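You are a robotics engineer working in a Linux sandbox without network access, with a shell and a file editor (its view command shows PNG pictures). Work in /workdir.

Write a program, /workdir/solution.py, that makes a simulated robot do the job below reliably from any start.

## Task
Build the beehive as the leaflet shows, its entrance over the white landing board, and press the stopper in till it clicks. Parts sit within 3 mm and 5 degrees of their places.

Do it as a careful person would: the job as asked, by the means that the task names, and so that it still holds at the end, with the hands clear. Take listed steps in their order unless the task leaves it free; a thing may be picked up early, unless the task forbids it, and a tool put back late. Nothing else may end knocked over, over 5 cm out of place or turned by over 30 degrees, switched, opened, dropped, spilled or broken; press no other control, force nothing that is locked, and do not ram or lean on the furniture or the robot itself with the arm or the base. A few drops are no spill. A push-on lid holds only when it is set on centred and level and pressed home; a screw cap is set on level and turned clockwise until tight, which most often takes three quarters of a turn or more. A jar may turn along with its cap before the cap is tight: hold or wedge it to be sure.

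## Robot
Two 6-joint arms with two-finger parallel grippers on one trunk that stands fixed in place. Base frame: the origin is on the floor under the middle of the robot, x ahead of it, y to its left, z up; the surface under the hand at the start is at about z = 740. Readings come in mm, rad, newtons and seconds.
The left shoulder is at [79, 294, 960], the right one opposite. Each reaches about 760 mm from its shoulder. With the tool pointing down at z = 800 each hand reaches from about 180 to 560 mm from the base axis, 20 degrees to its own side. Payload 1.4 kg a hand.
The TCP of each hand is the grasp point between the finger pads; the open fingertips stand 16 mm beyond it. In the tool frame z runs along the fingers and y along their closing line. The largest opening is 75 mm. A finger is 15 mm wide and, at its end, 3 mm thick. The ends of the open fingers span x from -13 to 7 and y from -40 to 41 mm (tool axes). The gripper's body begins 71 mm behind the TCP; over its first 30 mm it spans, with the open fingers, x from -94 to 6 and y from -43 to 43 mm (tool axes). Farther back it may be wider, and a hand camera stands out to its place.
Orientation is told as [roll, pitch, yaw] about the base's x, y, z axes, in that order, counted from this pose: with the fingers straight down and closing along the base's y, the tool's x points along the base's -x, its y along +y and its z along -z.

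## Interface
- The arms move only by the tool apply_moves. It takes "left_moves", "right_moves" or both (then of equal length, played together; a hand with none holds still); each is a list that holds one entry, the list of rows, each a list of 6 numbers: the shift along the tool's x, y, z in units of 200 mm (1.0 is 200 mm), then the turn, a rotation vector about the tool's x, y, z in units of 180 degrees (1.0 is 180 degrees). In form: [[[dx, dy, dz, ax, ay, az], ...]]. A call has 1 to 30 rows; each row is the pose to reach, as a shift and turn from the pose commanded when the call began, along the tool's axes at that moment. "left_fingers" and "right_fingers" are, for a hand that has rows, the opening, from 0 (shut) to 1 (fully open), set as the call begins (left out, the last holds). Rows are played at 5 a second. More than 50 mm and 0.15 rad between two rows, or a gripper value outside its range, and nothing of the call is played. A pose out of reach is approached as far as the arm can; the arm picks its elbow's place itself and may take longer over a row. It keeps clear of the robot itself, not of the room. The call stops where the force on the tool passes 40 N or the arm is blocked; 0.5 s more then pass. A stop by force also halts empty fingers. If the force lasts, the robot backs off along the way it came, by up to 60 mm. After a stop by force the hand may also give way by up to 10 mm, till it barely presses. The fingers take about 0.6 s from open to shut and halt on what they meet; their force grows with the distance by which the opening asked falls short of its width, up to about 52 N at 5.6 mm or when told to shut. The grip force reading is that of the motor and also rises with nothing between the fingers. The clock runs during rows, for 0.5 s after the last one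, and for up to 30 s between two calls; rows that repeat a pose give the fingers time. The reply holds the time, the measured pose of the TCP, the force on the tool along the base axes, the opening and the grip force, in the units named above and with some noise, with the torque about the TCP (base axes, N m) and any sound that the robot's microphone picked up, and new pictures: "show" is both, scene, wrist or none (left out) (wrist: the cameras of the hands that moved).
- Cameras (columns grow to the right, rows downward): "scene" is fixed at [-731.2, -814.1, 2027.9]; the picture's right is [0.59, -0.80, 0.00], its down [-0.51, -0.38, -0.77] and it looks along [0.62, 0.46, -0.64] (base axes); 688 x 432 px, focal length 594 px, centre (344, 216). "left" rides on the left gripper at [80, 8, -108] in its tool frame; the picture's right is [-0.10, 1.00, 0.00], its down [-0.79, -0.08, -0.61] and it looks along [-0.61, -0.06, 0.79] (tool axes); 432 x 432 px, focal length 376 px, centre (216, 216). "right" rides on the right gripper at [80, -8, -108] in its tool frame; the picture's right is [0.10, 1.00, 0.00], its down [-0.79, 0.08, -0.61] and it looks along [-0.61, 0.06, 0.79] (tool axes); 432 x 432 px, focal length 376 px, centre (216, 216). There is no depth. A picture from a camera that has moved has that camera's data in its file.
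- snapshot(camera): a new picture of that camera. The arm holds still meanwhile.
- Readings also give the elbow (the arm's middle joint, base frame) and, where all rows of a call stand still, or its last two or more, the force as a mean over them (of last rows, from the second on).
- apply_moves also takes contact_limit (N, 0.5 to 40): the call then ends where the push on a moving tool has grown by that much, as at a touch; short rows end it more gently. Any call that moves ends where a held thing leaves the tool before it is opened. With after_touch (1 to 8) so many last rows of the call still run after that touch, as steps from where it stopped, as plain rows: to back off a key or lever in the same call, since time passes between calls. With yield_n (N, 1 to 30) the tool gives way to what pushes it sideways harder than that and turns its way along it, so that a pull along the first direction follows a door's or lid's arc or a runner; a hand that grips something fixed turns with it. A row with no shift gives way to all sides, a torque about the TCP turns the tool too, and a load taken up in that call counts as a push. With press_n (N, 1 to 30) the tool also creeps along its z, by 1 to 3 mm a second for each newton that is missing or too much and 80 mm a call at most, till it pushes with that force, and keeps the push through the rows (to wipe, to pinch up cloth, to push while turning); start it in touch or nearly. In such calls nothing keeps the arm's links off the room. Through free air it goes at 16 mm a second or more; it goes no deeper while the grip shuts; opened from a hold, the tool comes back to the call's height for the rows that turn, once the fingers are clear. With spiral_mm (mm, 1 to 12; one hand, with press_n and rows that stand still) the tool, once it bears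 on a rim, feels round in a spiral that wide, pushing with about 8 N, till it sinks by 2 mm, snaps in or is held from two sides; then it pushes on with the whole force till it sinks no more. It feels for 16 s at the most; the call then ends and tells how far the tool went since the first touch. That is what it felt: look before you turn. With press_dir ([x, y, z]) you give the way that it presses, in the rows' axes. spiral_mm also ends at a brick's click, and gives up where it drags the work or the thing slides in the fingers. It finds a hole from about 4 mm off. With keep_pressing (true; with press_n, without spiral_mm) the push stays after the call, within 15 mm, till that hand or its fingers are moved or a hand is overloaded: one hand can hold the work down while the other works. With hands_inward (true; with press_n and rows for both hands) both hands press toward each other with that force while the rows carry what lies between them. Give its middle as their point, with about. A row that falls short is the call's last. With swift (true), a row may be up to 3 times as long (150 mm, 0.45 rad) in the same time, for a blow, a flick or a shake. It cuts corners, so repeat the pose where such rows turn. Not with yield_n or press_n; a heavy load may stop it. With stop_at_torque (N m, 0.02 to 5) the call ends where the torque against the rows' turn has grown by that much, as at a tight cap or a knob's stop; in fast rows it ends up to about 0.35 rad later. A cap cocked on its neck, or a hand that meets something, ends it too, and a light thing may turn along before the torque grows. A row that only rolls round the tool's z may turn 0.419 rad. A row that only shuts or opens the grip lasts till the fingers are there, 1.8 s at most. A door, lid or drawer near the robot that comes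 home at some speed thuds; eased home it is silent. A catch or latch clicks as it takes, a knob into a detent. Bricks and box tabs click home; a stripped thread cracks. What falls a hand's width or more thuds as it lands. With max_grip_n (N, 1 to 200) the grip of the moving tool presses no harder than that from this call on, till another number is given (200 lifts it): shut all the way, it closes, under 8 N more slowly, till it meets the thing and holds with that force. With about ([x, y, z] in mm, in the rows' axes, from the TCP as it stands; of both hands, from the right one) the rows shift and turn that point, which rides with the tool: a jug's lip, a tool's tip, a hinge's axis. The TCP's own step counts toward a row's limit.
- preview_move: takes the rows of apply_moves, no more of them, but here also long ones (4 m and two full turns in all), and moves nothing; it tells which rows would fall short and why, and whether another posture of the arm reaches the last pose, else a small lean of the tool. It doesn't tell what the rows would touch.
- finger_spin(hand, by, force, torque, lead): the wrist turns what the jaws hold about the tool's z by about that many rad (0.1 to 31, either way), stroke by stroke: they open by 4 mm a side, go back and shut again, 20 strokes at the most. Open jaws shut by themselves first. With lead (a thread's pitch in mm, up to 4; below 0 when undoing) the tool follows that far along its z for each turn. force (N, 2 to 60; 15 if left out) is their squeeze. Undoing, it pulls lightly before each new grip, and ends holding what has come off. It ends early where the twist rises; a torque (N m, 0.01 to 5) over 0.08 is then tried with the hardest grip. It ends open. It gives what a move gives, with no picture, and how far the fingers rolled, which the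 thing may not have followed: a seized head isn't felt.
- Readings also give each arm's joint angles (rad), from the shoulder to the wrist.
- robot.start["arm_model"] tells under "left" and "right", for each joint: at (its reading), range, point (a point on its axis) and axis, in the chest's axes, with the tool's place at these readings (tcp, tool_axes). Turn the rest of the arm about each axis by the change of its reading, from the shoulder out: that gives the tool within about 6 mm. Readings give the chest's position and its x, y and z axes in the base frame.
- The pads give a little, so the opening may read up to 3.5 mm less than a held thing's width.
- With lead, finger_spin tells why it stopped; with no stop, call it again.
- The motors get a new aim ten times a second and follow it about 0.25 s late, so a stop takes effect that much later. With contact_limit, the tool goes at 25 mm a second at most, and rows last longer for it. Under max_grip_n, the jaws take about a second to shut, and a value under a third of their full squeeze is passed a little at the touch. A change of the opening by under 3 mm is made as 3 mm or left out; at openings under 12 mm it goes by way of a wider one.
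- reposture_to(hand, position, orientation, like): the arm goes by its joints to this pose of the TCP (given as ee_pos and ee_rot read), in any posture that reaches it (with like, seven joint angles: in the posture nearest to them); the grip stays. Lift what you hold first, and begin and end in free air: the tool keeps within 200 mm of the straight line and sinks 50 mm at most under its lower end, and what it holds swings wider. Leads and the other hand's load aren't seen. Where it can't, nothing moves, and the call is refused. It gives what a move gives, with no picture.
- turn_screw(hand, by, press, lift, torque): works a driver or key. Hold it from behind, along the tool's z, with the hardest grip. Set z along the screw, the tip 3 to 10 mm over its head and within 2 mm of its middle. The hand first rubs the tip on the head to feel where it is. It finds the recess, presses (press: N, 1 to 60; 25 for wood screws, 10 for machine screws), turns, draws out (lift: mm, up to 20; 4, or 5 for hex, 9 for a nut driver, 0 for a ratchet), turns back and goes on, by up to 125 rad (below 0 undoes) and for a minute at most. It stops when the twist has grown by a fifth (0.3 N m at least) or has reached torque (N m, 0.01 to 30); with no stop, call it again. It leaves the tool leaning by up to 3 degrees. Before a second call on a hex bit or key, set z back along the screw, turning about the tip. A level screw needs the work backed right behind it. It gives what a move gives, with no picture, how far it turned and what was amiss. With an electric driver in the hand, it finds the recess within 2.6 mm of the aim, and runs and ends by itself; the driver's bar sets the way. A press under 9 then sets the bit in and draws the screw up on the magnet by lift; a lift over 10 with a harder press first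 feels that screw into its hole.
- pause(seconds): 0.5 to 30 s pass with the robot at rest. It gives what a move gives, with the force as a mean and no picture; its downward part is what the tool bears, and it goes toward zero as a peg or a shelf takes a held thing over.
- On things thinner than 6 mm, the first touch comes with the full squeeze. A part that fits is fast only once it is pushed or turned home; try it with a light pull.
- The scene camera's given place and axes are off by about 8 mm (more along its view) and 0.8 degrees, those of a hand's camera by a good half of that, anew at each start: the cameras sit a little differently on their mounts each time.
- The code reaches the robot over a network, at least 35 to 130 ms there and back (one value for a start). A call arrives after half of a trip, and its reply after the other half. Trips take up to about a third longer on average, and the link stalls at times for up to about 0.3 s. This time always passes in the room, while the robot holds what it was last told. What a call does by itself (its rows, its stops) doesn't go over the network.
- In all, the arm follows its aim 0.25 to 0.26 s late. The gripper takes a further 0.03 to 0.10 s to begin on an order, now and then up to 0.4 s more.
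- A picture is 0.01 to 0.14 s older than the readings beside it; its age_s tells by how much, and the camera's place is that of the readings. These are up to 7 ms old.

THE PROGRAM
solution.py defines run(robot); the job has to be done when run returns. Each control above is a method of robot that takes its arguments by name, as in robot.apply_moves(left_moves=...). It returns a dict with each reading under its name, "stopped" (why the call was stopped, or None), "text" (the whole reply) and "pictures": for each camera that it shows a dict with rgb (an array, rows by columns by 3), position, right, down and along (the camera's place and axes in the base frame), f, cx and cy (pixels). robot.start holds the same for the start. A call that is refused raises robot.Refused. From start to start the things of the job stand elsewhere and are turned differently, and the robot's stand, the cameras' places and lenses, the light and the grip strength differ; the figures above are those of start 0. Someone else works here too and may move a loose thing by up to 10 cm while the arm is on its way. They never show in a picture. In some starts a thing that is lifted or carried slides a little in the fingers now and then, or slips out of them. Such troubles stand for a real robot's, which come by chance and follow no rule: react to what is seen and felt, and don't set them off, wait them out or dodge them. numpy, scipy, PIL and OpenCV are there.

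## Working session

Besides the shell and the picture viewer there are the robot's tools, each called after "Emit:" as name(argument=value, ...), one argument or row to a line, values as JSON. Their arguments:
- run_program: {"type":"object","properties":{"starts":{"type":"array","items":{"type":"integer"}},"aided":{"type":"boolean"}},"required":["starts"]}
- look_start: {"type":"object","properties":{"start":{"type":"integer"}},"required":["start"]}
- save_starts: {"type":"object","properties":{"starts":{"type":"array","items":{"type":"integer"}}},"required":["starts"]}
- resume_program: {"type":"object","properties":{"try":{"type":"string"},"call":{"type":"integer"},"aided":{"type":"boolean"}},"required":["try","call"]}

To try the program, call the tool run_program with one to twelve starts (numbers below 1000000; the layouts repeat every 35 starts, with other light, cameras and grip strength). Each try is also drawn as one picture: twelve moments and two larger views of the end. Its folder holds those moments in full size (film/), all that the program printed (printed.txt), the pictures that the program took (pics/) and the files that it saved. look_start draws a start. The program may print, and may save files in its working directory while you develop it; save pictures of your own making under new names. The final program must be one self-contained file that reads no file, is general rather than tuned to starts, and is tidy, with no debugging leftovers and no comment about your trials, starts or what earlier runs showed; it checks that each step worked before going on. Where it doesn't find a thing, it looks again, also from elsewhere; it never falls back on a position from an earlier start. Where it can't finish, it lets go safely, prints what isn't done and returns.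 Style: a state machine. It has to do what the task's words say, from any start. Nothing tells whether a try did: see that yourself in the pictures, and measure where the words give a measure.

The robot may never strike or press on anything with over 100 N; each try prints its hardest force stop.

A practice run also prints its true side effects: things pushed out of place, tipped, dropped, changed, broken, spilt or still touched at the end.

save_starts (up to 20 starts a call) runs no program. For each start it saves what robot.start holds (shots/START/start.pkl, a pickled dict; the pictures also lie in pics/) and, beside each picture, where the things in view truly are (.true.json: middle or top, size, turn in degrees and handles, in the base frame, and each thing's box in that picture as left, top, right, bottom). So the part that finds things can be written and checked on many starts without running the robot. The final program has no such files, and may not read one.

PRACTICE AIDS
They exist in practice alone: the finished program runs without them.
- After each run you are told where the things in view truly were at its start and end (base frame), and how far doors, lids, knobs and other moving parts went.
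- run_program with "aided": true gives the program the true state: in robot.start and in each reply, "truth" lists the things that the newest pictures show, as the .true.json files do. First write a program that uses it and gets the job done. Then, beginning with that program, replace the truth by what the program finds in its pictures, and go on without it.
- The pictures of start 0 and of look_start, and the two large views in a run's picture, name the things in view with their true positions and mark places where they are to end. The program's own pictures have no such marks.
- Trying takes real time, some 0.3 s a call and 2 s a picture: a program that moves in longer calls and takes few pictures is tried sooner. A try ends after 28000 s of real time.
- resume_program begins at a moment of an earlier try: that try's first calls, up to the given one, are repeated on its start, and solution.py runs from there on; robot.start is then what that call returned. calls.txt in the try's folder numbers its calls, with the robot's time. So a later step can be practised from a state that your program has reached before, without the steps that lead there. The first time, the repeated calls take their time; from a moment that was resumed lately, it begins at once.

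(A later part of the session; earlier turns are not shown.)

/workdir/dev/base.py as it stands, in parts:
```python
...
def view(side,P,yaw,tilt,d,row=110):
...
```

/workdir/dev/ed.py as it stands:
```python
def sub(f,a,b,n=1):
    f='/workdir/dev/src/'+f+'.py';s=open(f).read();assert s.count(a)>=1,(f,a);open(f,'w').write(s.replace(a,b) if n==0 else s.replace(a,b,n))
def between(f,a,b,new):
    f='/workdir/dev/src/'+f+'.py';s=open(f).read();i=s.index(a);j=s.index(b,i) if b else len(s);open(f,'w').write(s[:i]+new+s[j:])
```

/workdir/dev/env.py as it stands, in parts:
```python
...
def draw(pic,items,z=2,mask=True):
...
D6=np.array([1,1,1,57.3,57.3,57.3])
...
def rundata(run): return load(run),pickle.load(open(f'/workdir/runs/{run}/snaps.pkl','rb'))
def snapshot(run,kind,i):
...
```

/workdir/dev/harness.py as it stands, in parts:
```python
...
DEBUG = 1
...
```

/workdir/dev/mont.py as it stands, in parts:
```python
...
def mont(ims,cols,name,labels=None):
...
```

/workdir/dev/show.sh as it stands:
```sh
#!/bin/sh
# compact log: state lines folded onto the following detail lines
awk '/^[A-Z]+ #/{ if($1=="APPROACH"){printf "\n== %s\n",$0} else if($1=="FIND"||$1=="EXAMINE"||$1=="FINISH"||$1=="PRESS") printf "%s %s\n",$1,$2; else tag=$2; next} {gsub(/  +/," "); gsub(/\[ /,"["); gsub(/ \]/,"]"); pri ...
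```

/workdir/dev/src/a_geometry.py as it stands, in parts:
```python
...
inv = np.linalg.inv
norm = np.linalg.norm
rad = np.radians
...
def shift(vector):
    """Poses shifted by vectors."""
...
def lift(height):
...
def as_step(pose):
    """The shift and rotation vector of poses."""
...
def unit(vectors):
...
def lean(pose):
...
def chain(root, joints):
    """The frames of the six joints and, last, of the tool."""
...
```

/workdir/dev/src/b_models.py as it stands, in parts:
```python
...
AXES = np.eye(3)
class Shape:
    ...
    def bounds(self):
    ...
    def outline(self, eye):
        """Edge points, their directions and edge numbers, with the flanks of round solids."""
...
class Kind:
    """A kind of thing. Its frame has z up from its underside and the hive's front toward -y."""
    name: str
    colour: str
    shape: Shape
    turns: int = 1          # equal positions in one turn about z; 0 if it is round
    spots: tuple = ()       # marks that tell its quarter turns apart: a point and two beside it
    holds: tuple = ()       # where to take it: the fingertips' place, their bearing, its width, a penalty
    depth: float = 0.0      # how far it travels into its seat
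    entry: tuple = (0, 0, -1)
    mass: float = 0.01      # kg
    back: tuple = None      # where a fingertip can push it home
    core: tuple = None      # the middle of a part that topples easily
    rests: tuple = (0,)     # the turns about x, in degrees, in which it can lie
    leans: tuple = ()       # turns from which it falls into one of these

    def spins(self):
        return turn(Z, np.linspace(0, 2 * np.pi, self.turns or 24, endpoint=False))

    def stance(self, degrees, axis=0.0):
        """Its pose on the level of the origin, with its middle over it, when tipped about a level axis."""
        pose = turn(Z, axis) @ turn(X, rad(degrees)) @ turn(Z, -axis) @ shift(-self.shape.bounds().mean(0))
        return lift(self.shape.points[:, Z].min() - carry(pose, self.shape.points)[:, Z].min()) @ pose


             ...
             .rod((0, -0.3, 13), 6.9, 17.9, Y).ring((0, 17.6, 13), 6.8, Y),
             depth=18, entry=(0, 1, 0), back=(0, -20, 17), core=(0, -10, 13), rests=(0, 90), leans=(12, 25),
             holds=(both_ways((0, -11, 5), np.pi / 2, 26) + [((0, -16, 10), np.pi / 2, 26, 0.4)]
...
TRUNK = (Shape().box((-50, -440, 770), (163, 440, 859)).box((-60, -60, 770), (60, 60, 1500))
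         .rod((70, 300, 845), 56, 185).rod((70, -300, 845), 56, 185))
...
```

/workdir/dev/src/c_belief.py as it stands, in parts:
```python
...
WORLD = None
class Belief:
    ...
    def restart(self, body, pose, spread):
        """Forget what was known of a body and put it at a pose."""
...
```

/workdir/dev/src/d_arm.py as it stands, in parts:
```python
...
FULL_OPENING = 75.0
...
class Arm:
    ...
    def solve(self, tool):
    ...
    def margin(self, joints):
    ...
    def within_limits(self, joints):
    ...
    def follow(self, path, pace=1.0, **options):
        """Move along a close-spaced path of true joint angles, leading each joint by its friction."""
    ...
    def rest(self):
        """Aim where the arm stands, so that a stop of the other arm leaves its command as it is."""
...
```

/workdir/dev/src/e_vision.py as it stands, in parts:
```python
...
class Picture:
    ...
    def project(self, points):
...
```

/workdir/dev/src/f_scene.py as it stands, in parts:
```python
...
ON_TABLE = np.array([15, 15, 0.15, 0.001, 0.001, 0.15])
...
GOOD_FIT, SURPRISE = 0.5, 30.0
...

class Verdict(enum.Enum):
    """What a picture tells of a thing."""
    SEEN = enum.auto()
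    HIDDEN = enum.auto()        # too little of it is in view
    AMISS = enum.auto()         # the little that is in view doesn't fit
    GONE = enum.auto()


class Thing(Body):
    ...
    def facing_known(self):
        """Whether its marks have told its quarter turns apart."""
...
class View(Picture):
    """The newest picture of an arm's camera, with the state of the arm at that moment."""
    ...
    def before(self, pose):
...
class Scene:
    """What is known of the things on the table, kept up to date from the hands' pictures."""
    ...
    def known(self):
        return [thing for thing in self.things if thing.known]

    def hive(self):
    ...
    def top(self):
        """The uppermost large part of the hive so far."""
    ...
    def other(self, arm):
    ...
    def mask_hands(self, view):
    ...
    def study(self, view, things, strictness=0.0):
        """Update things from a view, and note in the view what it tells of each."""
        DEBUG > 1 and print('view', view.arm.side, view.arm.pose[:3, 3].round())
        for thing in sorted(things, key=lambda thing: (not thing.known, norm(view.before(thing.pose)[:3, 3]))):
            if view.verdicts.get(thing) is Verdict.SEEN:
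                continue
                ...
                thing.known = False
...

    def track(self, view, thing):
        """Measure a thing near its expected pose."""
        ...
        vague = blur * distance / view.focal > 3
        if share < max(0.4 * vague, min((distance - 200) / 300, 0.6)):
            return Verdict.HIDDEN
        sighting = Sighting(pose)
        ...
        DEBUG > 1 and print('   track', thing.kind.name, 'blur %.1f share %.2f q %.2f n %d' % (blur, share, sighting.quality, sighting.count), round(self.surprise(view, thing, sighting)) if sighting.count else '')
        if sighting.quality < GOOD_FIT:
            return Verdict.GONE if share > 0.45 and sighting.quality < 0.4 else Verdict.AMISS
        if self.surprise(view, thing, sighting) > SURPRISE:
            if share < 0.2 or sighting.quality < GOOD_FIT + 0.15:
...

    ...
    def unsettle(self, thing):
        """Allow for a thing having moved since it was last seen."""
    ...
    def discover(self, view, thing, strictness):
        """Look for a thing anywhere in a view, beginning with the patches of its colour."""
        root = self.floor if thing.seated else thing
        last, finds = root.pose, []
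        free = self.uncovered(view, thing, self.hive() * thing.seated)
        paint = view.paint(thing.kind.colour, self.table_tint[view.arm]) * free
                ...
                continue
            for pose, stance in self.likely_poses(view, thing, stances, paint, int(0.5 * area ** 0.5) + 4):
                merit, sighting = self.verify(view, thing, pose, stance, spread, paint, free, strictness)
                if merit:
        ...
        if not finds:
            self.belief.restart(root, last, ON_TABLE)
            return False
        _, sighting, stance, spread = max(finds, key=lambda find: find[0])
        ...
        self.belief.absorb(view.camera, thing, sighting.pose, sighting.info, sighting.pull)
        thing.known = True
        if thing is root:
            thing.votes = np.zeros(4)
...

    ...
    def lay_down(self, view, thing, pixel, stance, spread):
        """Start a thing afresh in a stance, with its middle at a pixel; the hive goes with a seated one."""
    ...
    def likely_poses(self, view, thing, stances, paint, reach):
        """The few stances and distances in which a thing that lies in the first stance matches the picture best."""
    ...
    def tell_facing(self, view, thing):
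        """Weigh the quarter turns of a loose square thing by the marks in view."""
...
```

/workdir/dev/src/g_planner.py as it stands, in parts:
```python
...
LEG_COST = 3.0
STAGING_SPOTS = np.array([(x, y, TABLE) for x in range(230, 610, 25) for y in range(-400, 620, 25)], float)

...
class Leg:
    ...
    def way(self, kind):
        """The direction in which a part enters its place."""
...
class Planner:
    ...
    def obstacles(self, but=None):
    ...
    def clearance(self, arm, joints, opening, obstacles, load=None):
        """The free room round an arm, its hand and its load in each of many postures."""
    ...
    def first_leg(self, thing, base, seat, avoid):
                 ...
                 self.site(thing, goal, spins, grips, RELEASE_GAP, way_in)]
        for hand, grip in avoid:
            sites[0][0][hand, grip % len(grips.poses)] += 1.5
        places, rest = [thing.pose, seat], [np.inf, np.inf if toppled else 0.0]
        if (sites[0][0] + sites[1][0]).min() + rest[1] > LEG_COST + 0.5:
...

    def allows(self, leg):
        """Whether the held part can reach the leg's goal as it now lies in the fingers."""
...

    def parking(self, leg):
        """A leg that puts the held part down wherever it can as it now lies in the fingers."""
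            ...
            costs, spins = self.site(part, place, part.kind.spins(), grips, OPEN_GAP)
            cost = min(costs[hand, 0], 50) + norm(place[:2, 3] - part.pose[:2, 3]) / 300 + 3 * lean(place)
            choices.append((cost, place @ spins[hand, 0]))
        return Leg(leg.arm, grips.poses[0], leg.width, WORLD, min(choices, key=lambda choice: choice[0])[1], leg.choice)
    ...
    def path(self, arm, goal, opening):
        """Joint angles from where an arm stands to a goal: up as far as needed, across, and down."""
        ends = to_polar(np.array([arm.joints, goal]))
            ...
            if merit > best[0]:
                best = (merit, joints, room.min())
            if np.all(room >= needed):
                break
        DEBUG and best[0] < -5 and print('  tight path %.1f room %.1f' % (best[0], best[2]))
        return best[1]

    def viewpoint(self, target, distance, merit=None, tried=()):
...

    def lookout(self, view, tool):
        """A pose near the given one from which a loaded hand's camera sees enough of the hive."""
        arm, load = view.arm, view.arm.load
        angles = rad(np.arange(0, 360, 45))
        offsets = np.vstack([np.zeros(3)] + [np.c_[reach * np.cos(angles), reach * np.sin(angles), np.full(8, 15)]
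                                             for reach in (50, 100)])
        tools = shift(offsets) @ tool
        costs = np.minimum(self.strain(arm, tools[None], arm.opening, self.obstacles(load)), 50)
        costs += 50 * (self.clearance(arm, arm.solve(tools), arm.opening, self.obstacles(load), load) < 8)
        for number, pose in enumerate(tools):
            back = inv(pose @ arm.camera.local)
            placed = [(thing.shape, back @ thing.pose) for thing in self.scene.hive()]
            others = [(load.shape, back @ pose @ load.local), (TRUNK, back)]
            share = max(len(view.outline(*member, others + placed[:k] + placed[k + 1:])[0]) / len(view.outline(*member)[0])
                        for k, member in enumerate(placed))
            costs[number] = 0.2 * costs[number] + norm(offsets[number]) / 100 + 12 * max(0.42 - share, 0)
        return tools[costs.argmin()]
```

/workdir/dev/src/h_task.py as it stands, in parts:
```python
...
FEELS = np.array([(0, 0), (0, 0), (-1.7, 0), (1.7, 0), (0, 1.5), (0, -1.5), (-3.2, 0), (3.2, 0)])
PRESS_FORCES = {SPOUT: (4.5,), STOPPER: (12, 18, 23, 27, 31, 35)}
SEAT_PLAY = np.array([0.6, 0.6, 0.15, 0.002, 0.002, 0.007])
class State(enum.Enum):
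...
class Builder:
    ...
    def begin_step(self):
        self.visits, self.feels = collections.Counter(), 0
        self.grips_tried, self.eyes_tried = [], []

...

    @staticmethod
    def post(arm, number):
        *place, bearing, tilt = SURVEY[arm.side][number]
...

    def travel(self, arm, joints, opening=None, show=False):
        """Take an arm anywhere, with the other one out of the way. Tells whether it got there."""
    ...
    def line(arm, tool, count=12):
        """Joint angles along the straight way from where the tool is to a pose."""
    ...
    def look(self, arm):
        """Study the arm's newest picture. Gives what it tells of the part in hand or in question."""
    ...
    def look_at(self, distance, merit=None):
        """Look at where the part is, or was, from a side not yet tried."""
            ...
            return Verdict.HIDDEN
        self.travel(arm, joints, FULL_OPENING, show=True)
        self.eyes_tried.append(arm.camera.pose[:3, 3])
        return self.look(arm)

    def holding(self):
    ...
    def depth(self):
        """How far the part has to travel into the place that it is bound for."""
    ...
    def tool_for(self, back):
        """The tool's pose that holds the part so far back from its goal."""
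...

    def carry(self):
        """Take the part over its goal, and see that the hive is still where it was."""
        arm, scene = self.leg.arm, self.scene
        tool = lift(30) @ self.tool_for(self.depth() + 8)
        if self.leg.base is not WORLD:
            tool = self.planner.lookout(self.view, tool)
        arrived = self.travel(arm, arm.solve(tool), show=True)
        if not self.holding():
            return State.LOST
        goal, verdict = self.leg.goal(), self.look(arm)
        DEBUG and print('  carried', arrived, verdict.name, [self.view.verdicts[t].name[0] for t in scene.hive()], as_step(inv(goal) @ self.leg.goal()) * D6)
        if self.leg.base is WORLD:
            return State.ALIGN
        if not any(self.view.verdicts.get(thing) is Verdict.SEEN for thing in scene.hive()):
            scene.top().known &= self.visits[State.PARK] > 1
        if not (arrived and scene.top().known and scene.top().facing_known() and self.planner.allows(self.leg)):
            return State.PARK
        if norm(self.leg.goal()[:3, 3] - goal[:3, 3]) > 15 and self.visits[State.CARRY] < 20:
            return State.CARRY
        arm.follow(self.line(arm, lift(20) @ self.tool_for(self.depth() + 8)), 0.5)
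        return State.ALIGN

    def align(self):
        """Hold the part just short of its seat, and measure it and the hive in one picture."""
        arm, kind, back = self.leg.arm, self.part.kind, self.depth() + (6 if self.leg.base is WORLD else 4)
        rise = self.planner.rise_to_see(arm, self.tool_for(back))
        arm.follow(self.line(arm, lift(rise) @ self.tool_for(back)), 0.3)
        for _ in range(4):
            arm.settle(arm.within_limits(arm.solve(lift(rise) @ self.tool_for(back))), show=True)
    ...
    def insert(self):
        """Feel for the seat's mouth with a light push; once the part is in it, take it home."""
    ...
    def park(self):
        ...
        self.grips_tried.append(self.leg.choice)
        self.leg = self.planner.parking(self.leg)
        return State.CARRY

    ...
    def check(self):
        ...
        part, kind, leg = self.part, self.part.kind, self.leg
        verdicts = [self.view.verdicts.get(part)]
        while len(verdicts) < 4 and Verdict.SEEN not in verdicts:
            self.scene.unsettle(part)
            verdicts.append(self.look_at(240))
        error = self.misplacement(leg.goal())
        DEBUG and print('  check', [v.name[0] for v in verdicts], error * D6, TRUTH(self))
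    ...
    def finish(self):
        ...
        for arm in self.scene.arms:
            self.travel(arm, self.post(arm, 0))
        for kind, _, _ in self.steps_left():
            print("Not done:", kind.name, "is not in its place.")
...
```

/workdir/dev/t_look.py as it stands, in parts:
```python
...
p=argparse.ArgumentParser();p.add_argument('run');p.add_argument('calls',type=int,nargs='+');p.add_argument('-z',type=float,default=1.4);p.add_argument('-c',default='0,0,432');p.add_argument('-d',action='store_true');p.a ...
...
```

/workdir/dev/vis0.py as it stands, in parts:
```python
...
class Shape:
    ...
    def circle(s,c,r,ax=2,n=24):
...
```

View /workdir/pics/m.png

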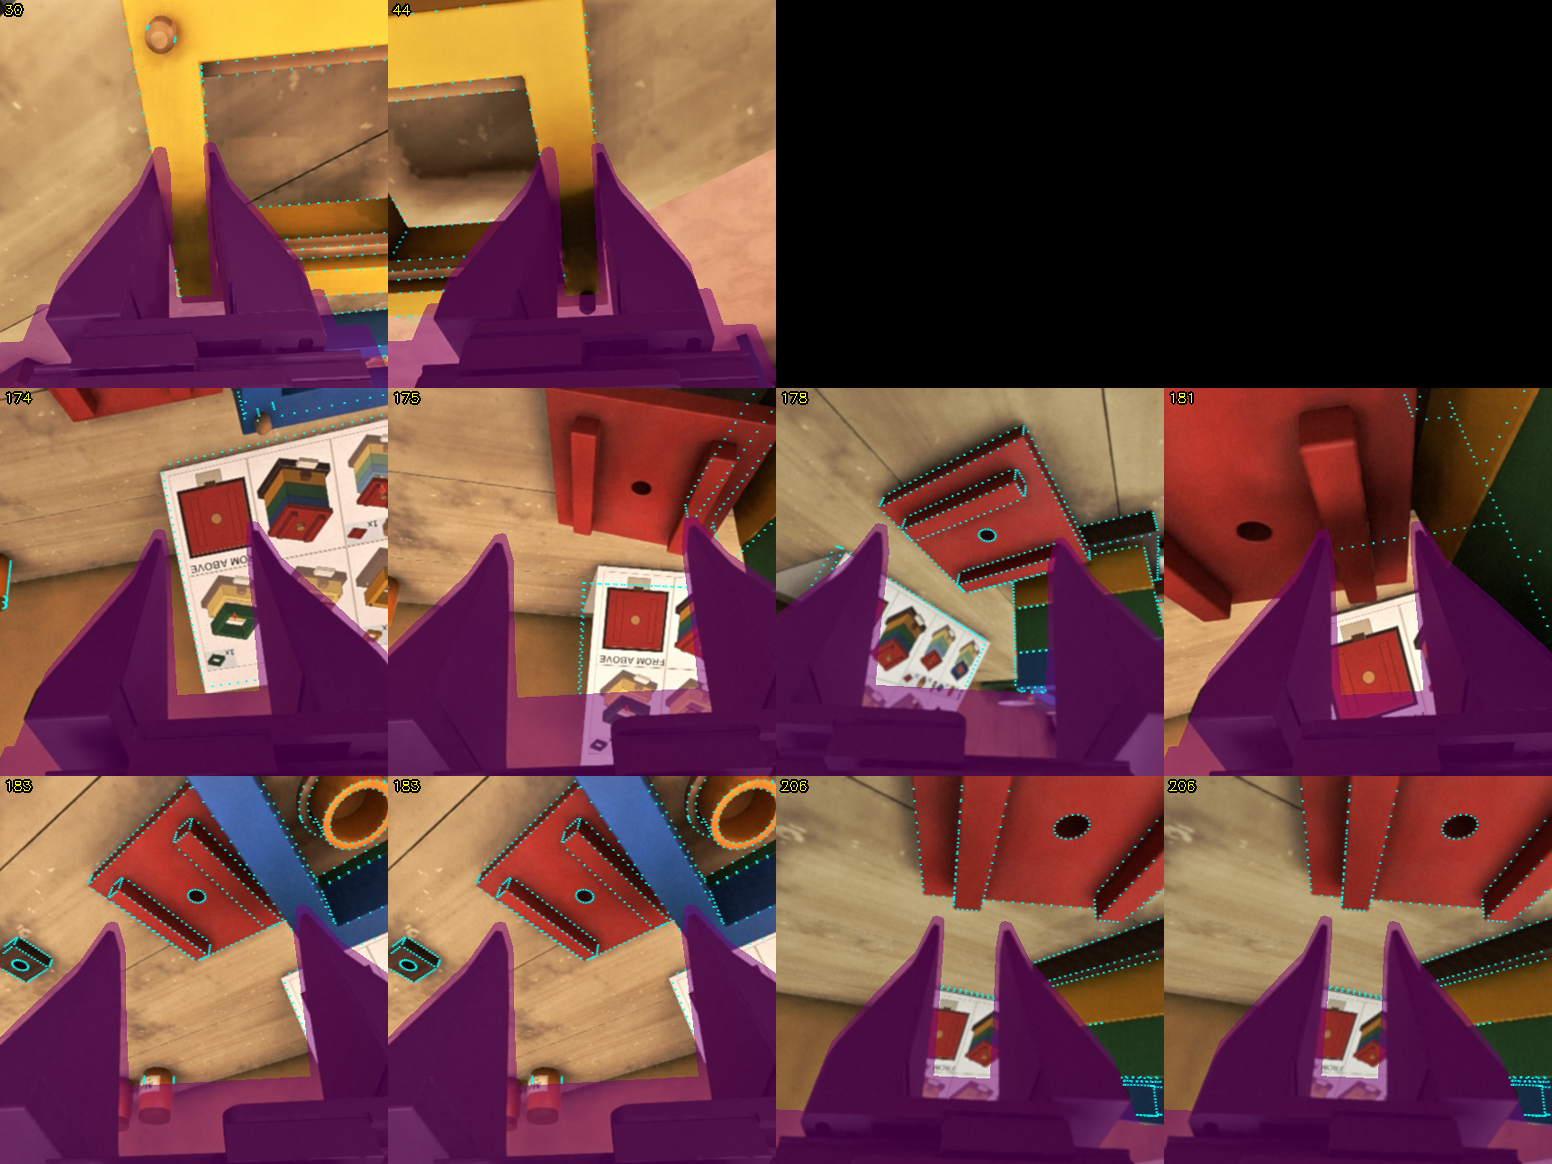

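```bash
cd /workdir; sed -n 1,30p runs/019_start14/out.txt | cut -c1-160; grep -c "PARK" runs/019_*/out.txt; grep -h "off grip\|  seen\|in hand" runs/019_*/out.txt | awk '{print $1,$2,($1=="seen"?"":$3)}' | sort | uniq -c; grep -h -B3 -A1 "^PARK" runs/019_*/out.txt | cut -c1-150
```

```text
SURVEY #0 t=0 
CHOOSE #16 t=27 
EXAMINE #16 t=27 
CHOOSE #19 t=47 
EXAMINE #19 t=47 
CHOOSE #22 t=55 
  plan cost 6.2 left tilt 0 hold 1 to [280. 575.]
APPROACH #22 t=55 yellow nest box
  seen SEEN [-0.5  0.1  0.  -0.  -0.  -0. ]
  seen SEEN [-0.5  0.1  0.  -0.  -0.  -0. ]
GRASP #27 t=67 
  off grip SEEN [-0.4  0.1 -0.9 -0.  -0.1 -0.3]
  in hand SEEN 19.7 [-0.3  0.2 -0.1  0.2 -0.1 -0.1]
CARRY #29 t=70 
  carried True SEEN ['H'] [-0.  0.  0.  0.  0. -0.]
ALIGN #30 t=74 
  align  S None [ 1.5 -0.9  6.  -0.  -0.   0.3] +- [3.  2.6 0.8] 
INSERT #32 t=78 
RELEASE #33 t=81 
CHOOSE #36 t=86 
  plan cost 3.1 left tilt 0 hold 0 to seat
APPROACH #36 t=86 yellow nest box
  seen SEEN [ 0.6 -0.   0.   0.  -0.  -0.1]
  seen SEEN [ 0.6 -0.   0.   0.  -0.  -0.1]
GRASP #42 t=100 
  off grip SEEN [ 1.   0.7 -0.3 -0.   0.3  0. ]
  in hand SEEN 19.7 [-0.2  0.2 -0.   0.   0.1 -0.1]
CARRY #44 t=103 
  carried True SEEN ['S'] [ 0.1  0.   0.  -0.   0.  -0. ]
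  allows margin 0.47 room 23.3
runs/019_start0/out.txt:1
runs/019_start1/out.txt:0
runs/019_start11/out.txt:1
runs/019_start12/out.txt:1
runs/019_start14/out.txt:0
runs/019_start17/out.txt:0
runs/019_start4/out.txt:0
runs/019_start6/out.txt:1
      1 in hand AMISS
     76 in hand SEEN
      1 off grip HIDDEN
     76 off grip SEEN
      1 seen GONE 
    154 seen SEEN 
  align  H S [  0.3 -24.7 -11.5  -0.5  -0.3   0.5] +- [0.2 0.9 0.6] | true [  0.8 -24.  -11.7] yaw 0 tilt 2
  align  H S [  2.  -18.8 -10.4   0.6  -0.5   0.1] +- [0.2 0.9 0.6] | true [  2.6 -18.2 -10.7] yaw 0 tilt 1
  allows margin 1.11 room -6.5
PARK #68 t=171 
CARRY #69 t=172 
--
GRASP #26 t=62 
  off grip SEEN [-0.3  0.5  0.  -0.1  0.2 -0. ]
  in hand AMISS 21.6 [ 0.  0. -0.  0.  0.  0.]
PARK #28 t=65 
CARRY #28 t=65 
--
  in hand SEEN 17.6 [ 0.2 -0.3 -0.1  0.1 -0.2  0. ]
CARRY #155 t=372 
  carried True SEEN ['H', 'H', 'H', 'H', 'H', 'H', 'H', 'H'] [-0. -0.  0. -0. -0. -0.]
PARK #156 t=377 
CARRY #156 t=377 
--
CARRY #198 t=556 
  tight path -25.2 room 3.7
  carried True SEEN ['H', 'H', 'H', 'H', 'H', 'H', 'H', 'H'] [-0.  0.  0. -0. -0. -0.]
PARK #199 t=560 
CARRY #199 t=560 
```

```bash
cd /workdir/dev; ./show.sh 019_start0 | awk '/entrance spout/{f=1} f' | head -48 | cut -c1-170; ./show.sh 019_start11 | head -32 | cut -c1-170;  python3 t_look.py 019_start11 27 28 29 31 -z 0.9 -n 4 -d| cut -c1-200 | grep -v try | head -20; cp ../pics/m.png /tmp/a.png;  python3 t_look.py 019_start0 62 63 65 66 -z 0.9 -n 4 -d | cut -c1-200 | grep -v try | head -30; python3 -c "
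import cv2,numpy as np
a=cv2.imread('/tmp/a.png');b=cv2.imread('/workdir/pics/m.png');cv2.imwrite('/workdir/pics/m.png',np.vstack([a,b]))"
```

```text
== APPROACH #33 t=82 entrance spout
 tight path -5.1 room 17.6
 seen SEEN [0.2 -1. -0.1 0. 0. -0.]
 seen SEEN [-0.9 -1.9 -0.1 -0. 0. 0.1]
#41 off grip SEEN [-0. -1.4 0.4 0.1 -0. 0.2]
 in hand SEEN 25.5 [-0.3 0.1 -0.5 -0. 0. -0.1]
#43 carried True SEEN ['S', 'S'] [0. 0. 0. 0. 0. 0.]
#44 align S None [-1.4 1.4 6.7 0.1 0.1 0.3] +- [1.9 2.1 0.6] 
#50 plan cost 3.3 left tilt 0 hold 1 to seat

== APPROACH #50 t=126 entrance spout
 seen SEEN [0.1 0.2 -0. 0. 0. 0.2]
 seen SEEN [0.1 0.1 -0. 0. 0. 0.3]
#57 off grip SEEN [-0.1 -0.6 0.5 0.1 0.1 0.1]
 in hand SEEN 25.5 [-0.4 -0. 0.2 -0.1 0.2 0.]
#59 carried True SEEN ['H', 'S'] [0.6 0.2 0.1 0. 0. 0.1]
 allows margin 0.47 room 1.7
#61 align S S [0.2 -15.1 30.3 7.9 0.8 -0.1] +- [0.2 0.7 0.8] | true [0.9 -16. 30.3] yaw 0 tilt 7
 align S S [-0.1 -15. 28.3 14.8 0.6 -0.4] +- [0.2 0.9 0.6] | true [0.6 -18. 28.3] yaw 0 tilt 14
 align H S [0.3 -24.7 -11.5 -0.5 -0.3 0.5] +- [0.2 0.9 0.6] | true [0.8 -24. -11.7] yaw 0 tilt 2
 align H S [2. -18.8 -10.4 0.6 -0.5 0.1] +- [0.2 0.9 0.6] | true [2.6 -18.2 -10.7] yaw 0 tilt 1
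 allows margin 1.11 room -6.5
#69 carried True SEEN ['H', 'H'] [0. 0. 0. 0. 0. 0.]
#70 align S None [-0.3 2.5 1.8 0.4 -0.3 -0.] +- [1.8 1.9 0.5] 
#76 plan cost 6.6 left tilt 14 hold 1 to [279.5 25.9]

== APPROACH #76 t=188 entrance spout
 seen SEEN [-0. 0.1 0. -0. -0. -0.]
 seen SEEN [-0.1 0.1 0. -0. -0. -0.1]
#81 off grip SEEN [-0.2 0.3 -0.9 -0.1 -0. -0.1]
 in hand SEEN 25.5 [-0.4 0. 0.1 -0.1 0.7 0.]
#83 carried True SEEN ['H', 'H'] [0. 0. 0. 0. 0. 0.]
#84 align S None [-1.5 -0.8 6.2 0.5 0.1 -0.1] +- [1.4 1.5 0.5] 
#90 plan cost 4.8 left tilt 0 hold 1 to seat

== APPROACH #90 t=220 entrance spout
 seen SEEN [-0. 0. 0. -0. -0. 0.2]
 seen SEEN [-0. 0. 0. -0. -0. 0.2]
#95 off grip SEEN [-0.9 0.4 -0.1 0.1 -0. 0.2]
 in hand SEEN 25.5 [-0.2 -0.1 0.1 -0.1 -0.3 -0.1]
#97 carried True SEEN ['H', 'S'] [0. 0.1 0. 0. 0. 0.]
 allows margin 0.46 room 2.2
#99 align S S [0.9 -15.6 28.8 12.8 0.4 -0.4] +- [0.2 0.7 0.7] | true [1.8 -17.1 28.3] yaw 0 tilt 12
 align H S [0.7 -21.4 -8.5 0.1 -0.4 0.] +- [0.2 0.7 0.7] | true [1.2 -21.1 -8.7] yaw 0 tilt 1
 align H S [2.2 -20.5 -4. 0.3 -0.5 0.2] +- [0.2 0.7 0.7] | true [2.3 -20.2 -4.7] yaw 0 tilt 1
 align H S [1.4 -21.8 -3. 0.1 -0.2 0.1] +- [0.2 0.7 0.7] | true [1.2 -21.1 -2.7] yaw 0 tilt 1
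 allows margin 0.84 room -2.5
#105 mouth [0.1 -4. -1.1 2.1 -0.2 -0.3] | true [0.6 -3.8 -1.7] yaw 0 tilt 1
EXAMINE #16
EXAMINE #17
EXAMINE #18
EXAMINE #19
#20 plan cost 3.5 left tilt 0 hold 2 to seat

== APPROACH #20 t=48 yellow nest box
 seen SEEN [-0.1 0. 0. 0. -0. -0.1]
 seen SEEN [-0.1 -0.1 0. 0. -0. -0.1]
#26 off grip SEEN [-0.3 0.5 0. -0.1 0.2 -0.]
 in hand AMISS 21.6 [0. 0. -0. 0. 0. 0.]
#28 tight path -19.0 room -10.5
 carried True SEEN ['H'] [0. 0. 0. 0. 0. 0.]
#30 align S None [-0.8 2.5 6.3 0.6 0.1 0.1] +- [3.8 3.1 2.3] 
#36 plan cost 3.6 left tilt 7 hold 2 to seat

== APPROACH #36 t=86 yellow nest box
 seen SEEN [-0.2 0.3 0. -0. -0. 0.]
 seen SEEN [-0.4 0.5 -0. 0. -0. 0.1]
#41 off grip SEEN [1.4 -1.7 0.9 0.5 0.1 0.1]
 in hand SEEN 19.8 [-0.8 -0. 0.1 0.3 -0.2 0.]
#43 carried True SEEN ['S'] [0.8 -0.5 0. -0. 0. 0.1]
 allows margin 0.87 room 26.8
#45 align S S [-0.9 0.5 13. 0.3 0.1 0.] +- [0.5 0.3 0.5] | true [-0.4 0.1 12.] yaw 1 tilt 0
 allows margin 0.87 room 26.6
#47 mouth [-0. -0.8 3.2 -0. 0.1 -0.2] | true [-0.5 -0.9 3.] yaw 0 tilt 0
 home [-0.7 -0.4 -0.1 0. -0. -0.1] | true [-0.5 -0.9 0.] yaw 0 tilt 0
#52 check ['S'] [-0.7 0.2 0.7 0.5 0.1 -0.] | true [-0.5 -0.9 0.] yaw 0 tilt 0
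#52 plan cost 18.3 right tilt -8 hold 1 to [280. -201.1]

== APPROACH #52 t=121 entrance spout
 seen SEEN [-0.3 -0.2 0. 0. -0. -0.2]
view left [289. 324. 780.]
   track yellow nest box blur 1.9 share 0.33 q 0.82 n 115 2
   votes yellow nest box [ 8.1  -6.92  6.67 -7.61]
   track green brood box blur 0.6 share 0.09 q 0.95 n 25 1
   votes green brood box [ 4.63 -2.54  4.63 -2.54]
26 {'nest': 'SEEN', 'brood': 'SEEN'}
view left [287. 323. 806.]
   held yellow nest box q 0.49 n 99 50 [-0.22 -0.17  8.68  0.3   1.91  0.16]
   track green brood box blur 1.6 share 0.18 q 0.98 n 49 0
   votes green brood box [ 5.63 -2.54  5.63 -2.54]
28 {'nest': 'AMISS', 'brood': 'SEEN'}
view left [287. 323. 806.]
   held yellow nest box q 0.49 n 99 50 [-0.22 -0.17  8.68  0.3   1.91  0.16]
   track green brood box blur 1.6 share 0.18 q 0.98 n 49 0
   votes green brood box [ 5.63 -2.54  5.63 -2.54]
28 {'nest': 'AMISS', 'brood': 'SEEN'}
view left [480. 572. 820.]
   held yellow nest box q 0.89 n 98 35 [ 0.05  0.02  7.1  -0.42  2.56 -0.16]
30 {'nest': 'SEEN'}
view left [397. 194. 849.]
   held entrance spout q 0.77 n 50 3 [ 0.82  0.25 -1.4  -0.68 -0.46 -0.38]
   track yellow nest box blur 2.3 share 0.61 q 0.90 n 229 9
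   track green brood box blur 0.9 share 0.29 q 0.96 n 79 8
   votes green brood box [ 5.69 -2.63  5.69 -2.63]
60 {'spout': 'SEEN', 'nest': 'SEEN', 'brood': 'SEEN'}
view left [489. 193. 826.]
   held entrance spout q 0.83 n 46 62 [ 0.32 -0.06 -0.73  0.06  7.6   0.3 ]
   track yellow nest box blur 2.6 share 0.33 q 0.86 n 108 13
   track hive floor blur 0.6 share 0.13 q 0.97 n 16 1
63 {'spout': 'SEEN', 'nest': 'SEEN', 'floor': 'SEEN'}
view left [490. 192. 822.]
   held entrance spout q 0.89 n 52 227 [ 1.37 -0.13 -1.85  0.07 14.98  0.33]
   track yellow nest box blur 2.3 share 0.31 q 0.85 n 102 8
65 {'spout': 'SEEN', 'nest': 'SEEN'}
view left [490. 192. 822.]
   held entrance spout q 0.89 n 52 227 [ 1.37 -0.13 -1.85  0.07 14.98  0.33]
   track yellow nest box blur 2.3 share 0.31 q 0.85 n 102 8
65 {'spout': 'SEEN', 'nest': 'SEEN'}
```

View /workdir/pics/m.png

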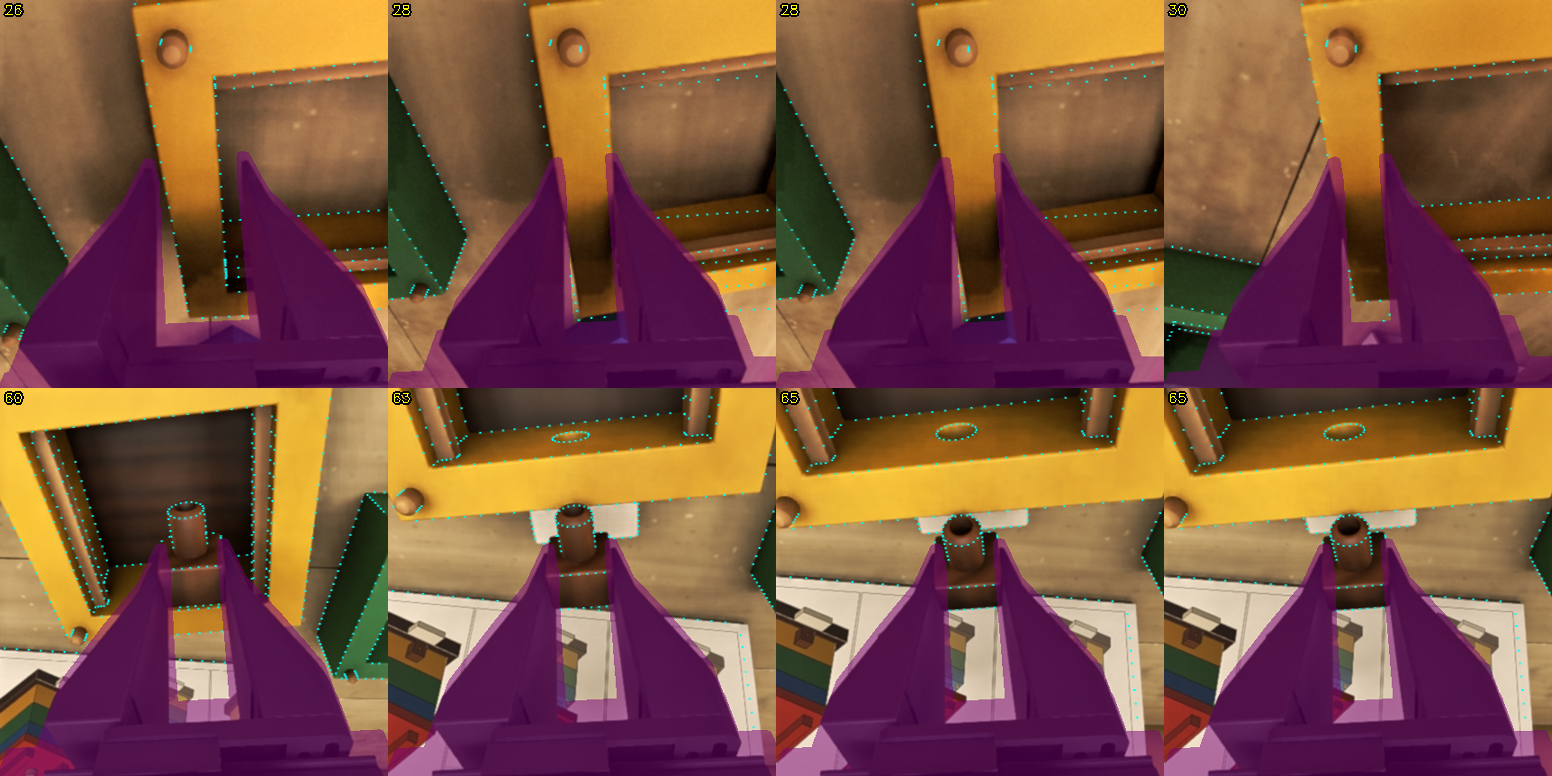

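```bash
cd /workdir/dev; cat > /tmp/e3.py <<'EOF'
import sys; sys.path.insert(0,'/workdir/dev')
from ed import *
sub('b_models','''    back: tuple = None      # where''','''    clarity: float = 1.0    # how well its edges show, in shade
    back: tuple = None      # where''')
sub('b_models','depth=18, entry=(0, 1, 0), back=(0, -20, 17), core=(0, -10, 13), rests=(0, 90), leans=(12, 25),','''depth=18, entry=(0, 1, 0), clarity=0.7,
             back=(0, -20, 17), core=(0, -10, 13), rests=(0, 90), leans=(12, 25),''')
sub('f_scene','return [thing for thing in self.things if thing.known]','return [thing for thing in self.things if thing.known or thing.parent is not WORLD]')
between('f_scene','        for thing in sorted(things, key=','    def track(self','''        for thing in sorted(things, key=lambda thing: (not thing.known, thing in self.small and thing.parent is not view.arm,
                                                       norm(view.before(thing.pose)[:3, 3]))):
            if view.verdicts.get(thing) is Verdict.SEEN:
                continue
            verdict = self.track(view, thing) if thing in self.known() else Verdict.GONE
            missing = verdict is Verdict.GONE or verdict is not Verdict.SEEN and not thing.known
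            if missing and (thing is self.top() or thing.parent is WORLD and not thing.seated):
                thing.known = False
                verdict = Verdict.SEEN if self.discover(view, thing, strictness) else Verdict.GONE
            if verdict is Verdict.SEEN:
                thing.known = True
                self.tell_facing(view, thing)
            view.verdicts[thing] = verdict

''')
sub('f_scene','''        if share < max(0.4 * vague, min((distance - 200) / 300, 0.6)):
''','''        if share < least_share(distance, vague):
''')
sub('f_scene','''class Verdict(''','''def least_share(distance, vague):
    """How much of a thing's outline has to be in view to measure it."""
    return max(0.4 * vague, min((distance - 200) / 300, 0.6))


class Verdict(''')
sub('f_scene','''        if sighting.quality < GOOD_FIT:
            return Verdict.GONE if share > 0.45 and sighting.quality < 0.4 else Verdict.AMISS
''','''        quality = sighting.quality / (thing.kind.clarity if isinstance(thing.parent, Thing) else 1)
        if quality < GOOD_FIT:
            return Verdict.GONE if share > 0.45 and quality < 0.4 else Verdict.AMISS
''')
sub('f_scene','''        last, finds = root.pose, []
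''','''        memory, finds = (root.local, self.belief.cov.copy()), []
''')
sub('f_scene','''            self.belief.restart(root, last, ON_TABLE)
''','''            root.local, self.belief.cov = memory
''')
sub('f_scene','''        thing.known = True
        if thing is root:''','''        if thing is root:''')
sub('f_scene','''            for pose, stance in self.likely_poses(view, thing, stances, paint, int(0.5 * area ** 0.5) + 4):
''','''            trials = self.likely_poses(view, thing, stances, paint, int(0.5 * area ** 0.5) + 4)
            closer = view.project(carry(trials[0][0], thing.shape.bounds()).mean(0))
            if norm(closer - centres[patch]) > 10:
                self.lay_down(view, thing, closer, stances[0], spread * [1, 1, 1, 1, 1, 0])
                trials = trials[:2] + self.likely_poses(view, thing, stances, paint, int(0.2 * area ** 0.5) + 4)
            for pose, stance in trials:
''')

between('g_planner','    def lookout(',None,'''    def lookout(self, view, tool):
        """The pose nearest to a given one from which a loaded hand's camera sees enough of the hive."""
        arm, load = view.arm, view.arm.load
        tools = shift(LOOKOUTS) @ tool
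        joints = arm.solve(tools)
        free = (arm.margin(joints) > 0.08) & (self.clearance(arm, joints, arm.opening, self.obstacles(load), load) > 14)
        for pose in [tool, *tools[free]]:
            back = inv(pose @ arm.camera.local)
            placed = [(thing.shape, back @ thing.pose) for thing in self.scene.large if thing.seated]
            others = [(load.shape, back @ pose @ load.local), (TRUNK, back)]
            for k, (shape, seen) in enumerate(placed):
                points = view.outline(shape, seen, others + placed[:k] + placed[k + 1:])[0]
                if len(points) > 30 and (len(points) / len(view.outline(shape, seen)[0])
                                         > 0.04 + least_share(carry(seen, points)[:, Z].mean(), True)):
                    return pose
        return tool
''')
sub('g_planner','''STAGING_SPOTS = ''','''LOOKOUTS = np.array(sorted([(reach * np.cos(angle), reach * np.sin(angle), rise) for reach in (50, 100, 150, 200, 250)
                            for angle in rad(np.arange(0, 360, 30)) for rise in (15, -45, -100)], key=norm))
STAGING_SPOTS = ''')
sub('g_planner','''        for hand, grip in avoid:
            sites[0][0][hand, grip % len(grips.poses)] += 1.5
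''','''        for hand, grip in avoid:
            sites[0][0][hand] += 0.5 + 1.2 * np.exp(-((np.arange(len(grips.poses)) - grip) / 3) ** 2)
''')
sub('g_planner','''        """Joint angles from where an arm stands to a goal: up as far as needed, across, and down."""''','''        """Joint angles from where an arm stands to a goal (up, across and down), and whether that way is free."""''')
sub('g_planner','''                best = (merit, joints, room.min())
''','''                best = (merit, joints, np.all(room > np.minimum(needed, 0) - 2), room.min())
''')
sub('g_planner','''        DEBUG and best[0] < -5 and print('  tight path %.1f room %.1f' % (best[0], best[2]))
        return best[1]
''','''        DEBUG and best[0] < -5 and best[3] < 10 and print('  tight path %.1f room %.1f' % (best[0], best[3]), best[2])
        return best[1:3]
''')

between('h_task','    def travel(','    @staticmethod\n    def line(','''    def retire(self, arm):
        """Take an arm to its place of rest."""
        for _ in range(3):
            if norm(arm.joints - self.post(arm, 0)) > 0.2:
                arm.follow(self.planner.path(arm, self.post(arm, 0), arm.opening)[0])
                arm.rest()

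    def travel(self, arm, joints, opening=None, show=False):
        """Take an arm anywhere, with the other one out of the way. Tells whether it got there."""
        joints = arm.within_limits(joints)
        self.retire(self.scene.other(arm))
        for _ in range(2):
            path, free = self.planner.path(arm, joints, max(arm.opening, opening or 0))
            if not free:
                break
            arm.follow(path, 0.7 if arm.load else 1.0, opening=opening, show=show)
            if arm.load and not self.holding():
                break
            if norm(arm.joints - joints) < 0.12:
                return True
        return False

''')
sub('h_task','''        self.travel(arm, joints, FULL_OPENING, show=True)
        self.eyes_tried.append(arm.camera.pose[:3, 3])
        return self.look(arm)
''','''        self.eyes_tried.append((chain(arm.parent.pose, joints)[-1] @ arm.camera.local)[:3, 3])
        return self.look(arm) if self.travel(arm, joints, FULL_OPENING, show=True) else Verdict.HIDDEN
''')
between('h_task','    def carry(self','    def align(','''    def carry(self):
        """Take the part over its goal, by way of a place from which to see that the hive is still there."""
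        arm, scene, goal = self.leg.arm, self.scene, self.leg.goal()
        hover = lift(30) @ self.tool_for(self.depth() + 8)
        if self.leg.base is WORLD:
            if not self.travel(arm, arm.solve(hover), show=True) and self.holding() and self.visits[State.PARK] < 8:
                return State.PARK
            return State.ALIGN if self.holding() else State.LOST
        lookout = self.planner.lookout(self.view, hover)
        arrived = self.travel(arm, arm.solve(lookout), show=True)
        if not self.holding():
            return State.LOST
        verdict = self.look(arm)
        verdicts = [self.view.verdicts.get(thing) for thing in scene.large if thing.seated]
        DEBUG and print('  carried', arrived, (lookout - hover)[:3, 3], verdict.name, [v.name[0] for v in verdicts], as_step(inv(goal) @ self.leg.goal()) * D6)
        if Verdict.SEEN not in verdicts and set(verdicts) != {Verdict.HIDDEN} and self.visits[State.PARK] < 2:
            scene.top().known = False
        if not (arrived and scene.top().known and scene.top().facing_known() and self.planner.allows(self.leg)):
            return State.PARK
        if norm(self.leg.goal()[:3, 3] - goal[:3, 3]) > 15 and self.visits[State.CARRY] < 20:
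            return State.CARRY
        if lookout is not hover:
            arrived = self.travel(arm, arm.solve(lift(30) @ self.tool_for(self.depth() + 8)))
        if not self.holding():
            return State.LOST
        return State.ALIGN if arrived else State.PARK

''')
sub('h_task','''        self.leg = self.planner.parking(self.leg)
''','''        self.leg = self.planner.parking(self.leg, self.places_tried)
        self.places_tried.append(self.leg.place[:3, 3])
''')
sub('h_task','self.grips_tried, self.eyes_tried = [], []','self.grips_tried, self.eyes_tried, self.places_tried = [], [], []')
sub('g_planner','def parking(self, leg):','def parking(self, leg, tried):')
sub('g_planner','''            cost = min(costs[hand, 0], 50) + norm(place[:2, 3] - part.pose[:2, 3]) / 300 + 3 * lean(place)
''','''            cost = (min(costs[hand, 0], 50) + norm(place[:2, 3] - part.pose[:2, 3]) / 300 + 3 * lean(place)
                    + sum(norm(place[:3, 3] - other) < 30 for other in tried))
''')
sub('h_task','''        verdicts = [self.view.verdicts.get(part)]
        while len(verdicts) < 4 and Verdict.SEEN not in verdicts:
            self.scene.unsettle(part)
            verdicts.append(self.look_at(240))
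''','''        verdicts, outward = [self.view.verdicts.get(part)], unit(1.5 * AXES[Z] - leg.way(kind))
        while len(verdicts) < 4 and Verdict.SEEN not in verdicts:
            verdicts.append(self.look_at(220, lambda eye: 8 * unit(eye - part.pose[:3, 3]) @ outward))
''')
sub('h_task','(12, 18, 23, 27, 31, 35)','(14, 20, 25, 30, 35, 39, 43)')
sub('h_task','''            self.travel(arm, self.post(arm, 0))
''','''            self.retire(arm)
''')
EOF
python3 /tmp/e3.py; cat > t_disc.py <<'EOF'
"""t_disc.py RUN name call...: force discovery of a thing in recorded looks"""
from env import *
import env,time
run,name=sys.argv[1:3];ims=[];labs=[];env.DEBUG=int(os.environ.get('D',0))
for i in map(int,sys.argv[3:]):
    i=max(j for k,j in rundata(run)[1] if k=='look' and j<=i)
    b,arm,a=snapshot(run,'look',i);v=View(arm);sc=b.scene;sc.mask_hands(v)
    th=b.part if name=='part' else next(t for t in sc.things if name in t.kind.name);p=th.pose;th.known=False;t=time.process_time()
    if os.environ.get('F'): th.fallen=True
    ok=sc.discover(v,th,0);th.known=True
    print(i,ok,p[:3,3].round(),th.pose[:3,3].round(),'lean %.0f'%np.degrees(lean(th.pose)),'%.1fs'%(time.process_time()-t))
    ims.append(draw(v,[(th.shape,v.before(th.pose))]*ok,z=0.9));labs.append(str(i))
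mont(ims,min(4,len(ims)),'m',labs)
EOF
python3 t_disc.py 019_start12 blue 164 165 167 183 184 185 202 203; python3 t_look.py 019_start14 86 87 -d | grep -v try;  python3 t_scene.py 011_start1 011_start18 | cut -c1-300
```

```text
164 True [509. 142. 869.] [508. 143. 869.] lean 0 0.5s
165 False [509. 142. 869.] [509. 142. 869.] lean 0 0.6s
165 False [509. 142. 869.] [509. 142. 869.] lean 0 0.5s
183 True [509. 142. 868.] [508. 142. 869.] lean 0 0.5s
184 True [509. 142. 868.] [508. 141. 868.] lean 0 0.6s
184 True [509. 142. 868.] [508. 141. 868.] lean 0 0.6s
201 False [510. 142. 868.] [510. 142. 868.] lean 0 0.5s
201 False [510. 142. 868.] [510. 142. 868.] lean 0 0.4s
view right [489.  38. 864.]
   track yellow nest box blur 1.4 share 0.61 q 0.90 n 216 17
   track hive floor blur 0.5 share 0.39 q 0.88 n 72 5
   track entrance spout blur 2.9 share 0.74 q 0.85 n 76 9
86 {'nest': 'SEEN', 'floor': 'SEEN', 'spout': 'SEEN'}
view right [486.  -6. 879.]
   track yellow nest box blur 9.9 share 0.85 q 0.87 n 292 1
   track hive floor blur 0.4 share 0.64 q 0.81 n 120 6
   track entrance spout blur 4.5 share 0.71 q 0.91 n 76 3
87 {'nest': 'SEEN', 'floor': 'SEEN', 'spout': 'SEEN'}
011_start1 14s flo(0,2,0°) yel(-1,3,-0°)? gre(-1,3,-0°) blu(-2,3,0°) roo(0,1,1°) leaf [712. 163. 872.] -91 | [([734.0, 161.0, 873.0], -91.0)] jar(19,91,0°) jar(4,1,-0°) hol(-0,0,0°) div(-2,0,0°) spo(-1,2,0°) cup(1,1,-0°) cup(4,0,-0°) sto(-1,0,-0°)
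011_start18 12s flo(1,4,0°)? yel(-1,5,0°)? gre(-1,5,-0°) blu(-3,4,1°) roo(3,4,0°) leaf [661. 120. 872.] -86 | [([683.0, 114.0, 873.0], -87.0)] jar(5,3,-0°) jar(3,3,0°) hol(2,1,1°) div(-0,2,0°) spo(1,3,-0°) cup(2,0,-0°) cup(2,1,-0°) sto(2,3,-0°)
```

```bash
cd /workdir/dev; python3 - <<'EOF'
from ed import *
sub('b_models','''    clarity: float = 1.0    # how well its edges show, in shade
''','')
sub('b_models','''depth=18, entry=(0, 1, 0), clarity=0.7,
             back=(0, -20, 17), core''','''depth=18, entry=(0, 1, 0), back=(0, -20, 17), core''')
sub('f_scene','''        quality = sighting.quality / (thing.kind.clarity if isinstance(thing.parent, Thing) else 1)
        if quality < GOOD_FIT:
            return Verdict.GONE if share > 0.45 and quality < 0.4 else Verdict.AMISS
''','''        if sighting.quality < GOOD_FIT:
            return Verdict.GONE if share > 0.45 and sighting.quality < 0.4 else Verdict.AMISS
''')
EOF
cat > /tmp/d.py <<'EOF'
import sys;sys.path.insert(0,'/workdir/dev')
from env import *
import env
env.DEBUG=2
ims=[]
for i in (165,201):
    b,arm,a=snapshot('019_start12','look',i);v=View(arm);sc=b.scene;sc.mask_hands(v);th=sc.things[3];th.known=False
    old=Scene.verify
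    def ver(self,view,thing,pose,*a):
        r=old(self,view,thing,pose,*a);im=draw(v,[(th.shape,pose)],z=0.8)
        for u in v.outline(th.shape,r[1].pose)[1]: cv2.circle(im,tuple((u*0.8).astype(int)),1,(255,0,0),-1)
        ims.append(im);return r
    Scene.verify=ver;sc.discover(v,th,0);Scene.verify=old
mont(ims[:12],4,'m')
EOF
python3 /tmp/d.py
```

```text
     try blue honey box [525. 160. 869.] lean 0 q 0.32 n 339 share 0.83 agree 0.02 13
     try blue honey box [509. 138. 869.] lean 0 q 0.29 n 277 share 0.69 agree 0.65 2
     try blue honey box [503. 136. 869.] lean 0 q 0.38 n 334 share 0.81 agree 0.72 10
     try blue honey box [506. 139. 869.] lean 0 q 0.52 n 316 share 0.77 agree 0.88 1
     try blue honey box [506. 142. 869.] lean 0 q 0.33 n 340 share 0.81 agree 0.71 0
     try blue honey box [509. 148. 869.] lean 0 q 0.26 n 296 share 0.74 agree 0.37 1
     try blue honey box [522. 138. 868.] lean 0 q 0.29 n 78 share 0.21 agree 0.32 0
     try blue honey box [526. 120. 868.] lean 0 q 0.41 n 50 share 0.13 agree -0.00 0
     try blue honey box [509. 142. 868.] lean 0 q 0.89 n 97 share 0.26 agree 0.91 0
     try blue honey box [509. 142. 868.] lean 0 q 0.88 n 100 share 0.26 agree 0.91 0
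     try blue honey box [503. 142. 868.] lean 0 q 0.26 n 115 share 0.30 agree 0.79 0
     try blue honey box [491. 143. 868.] lean 0 q 0.17 n 125 share 0.31 agree 0.61 0
```

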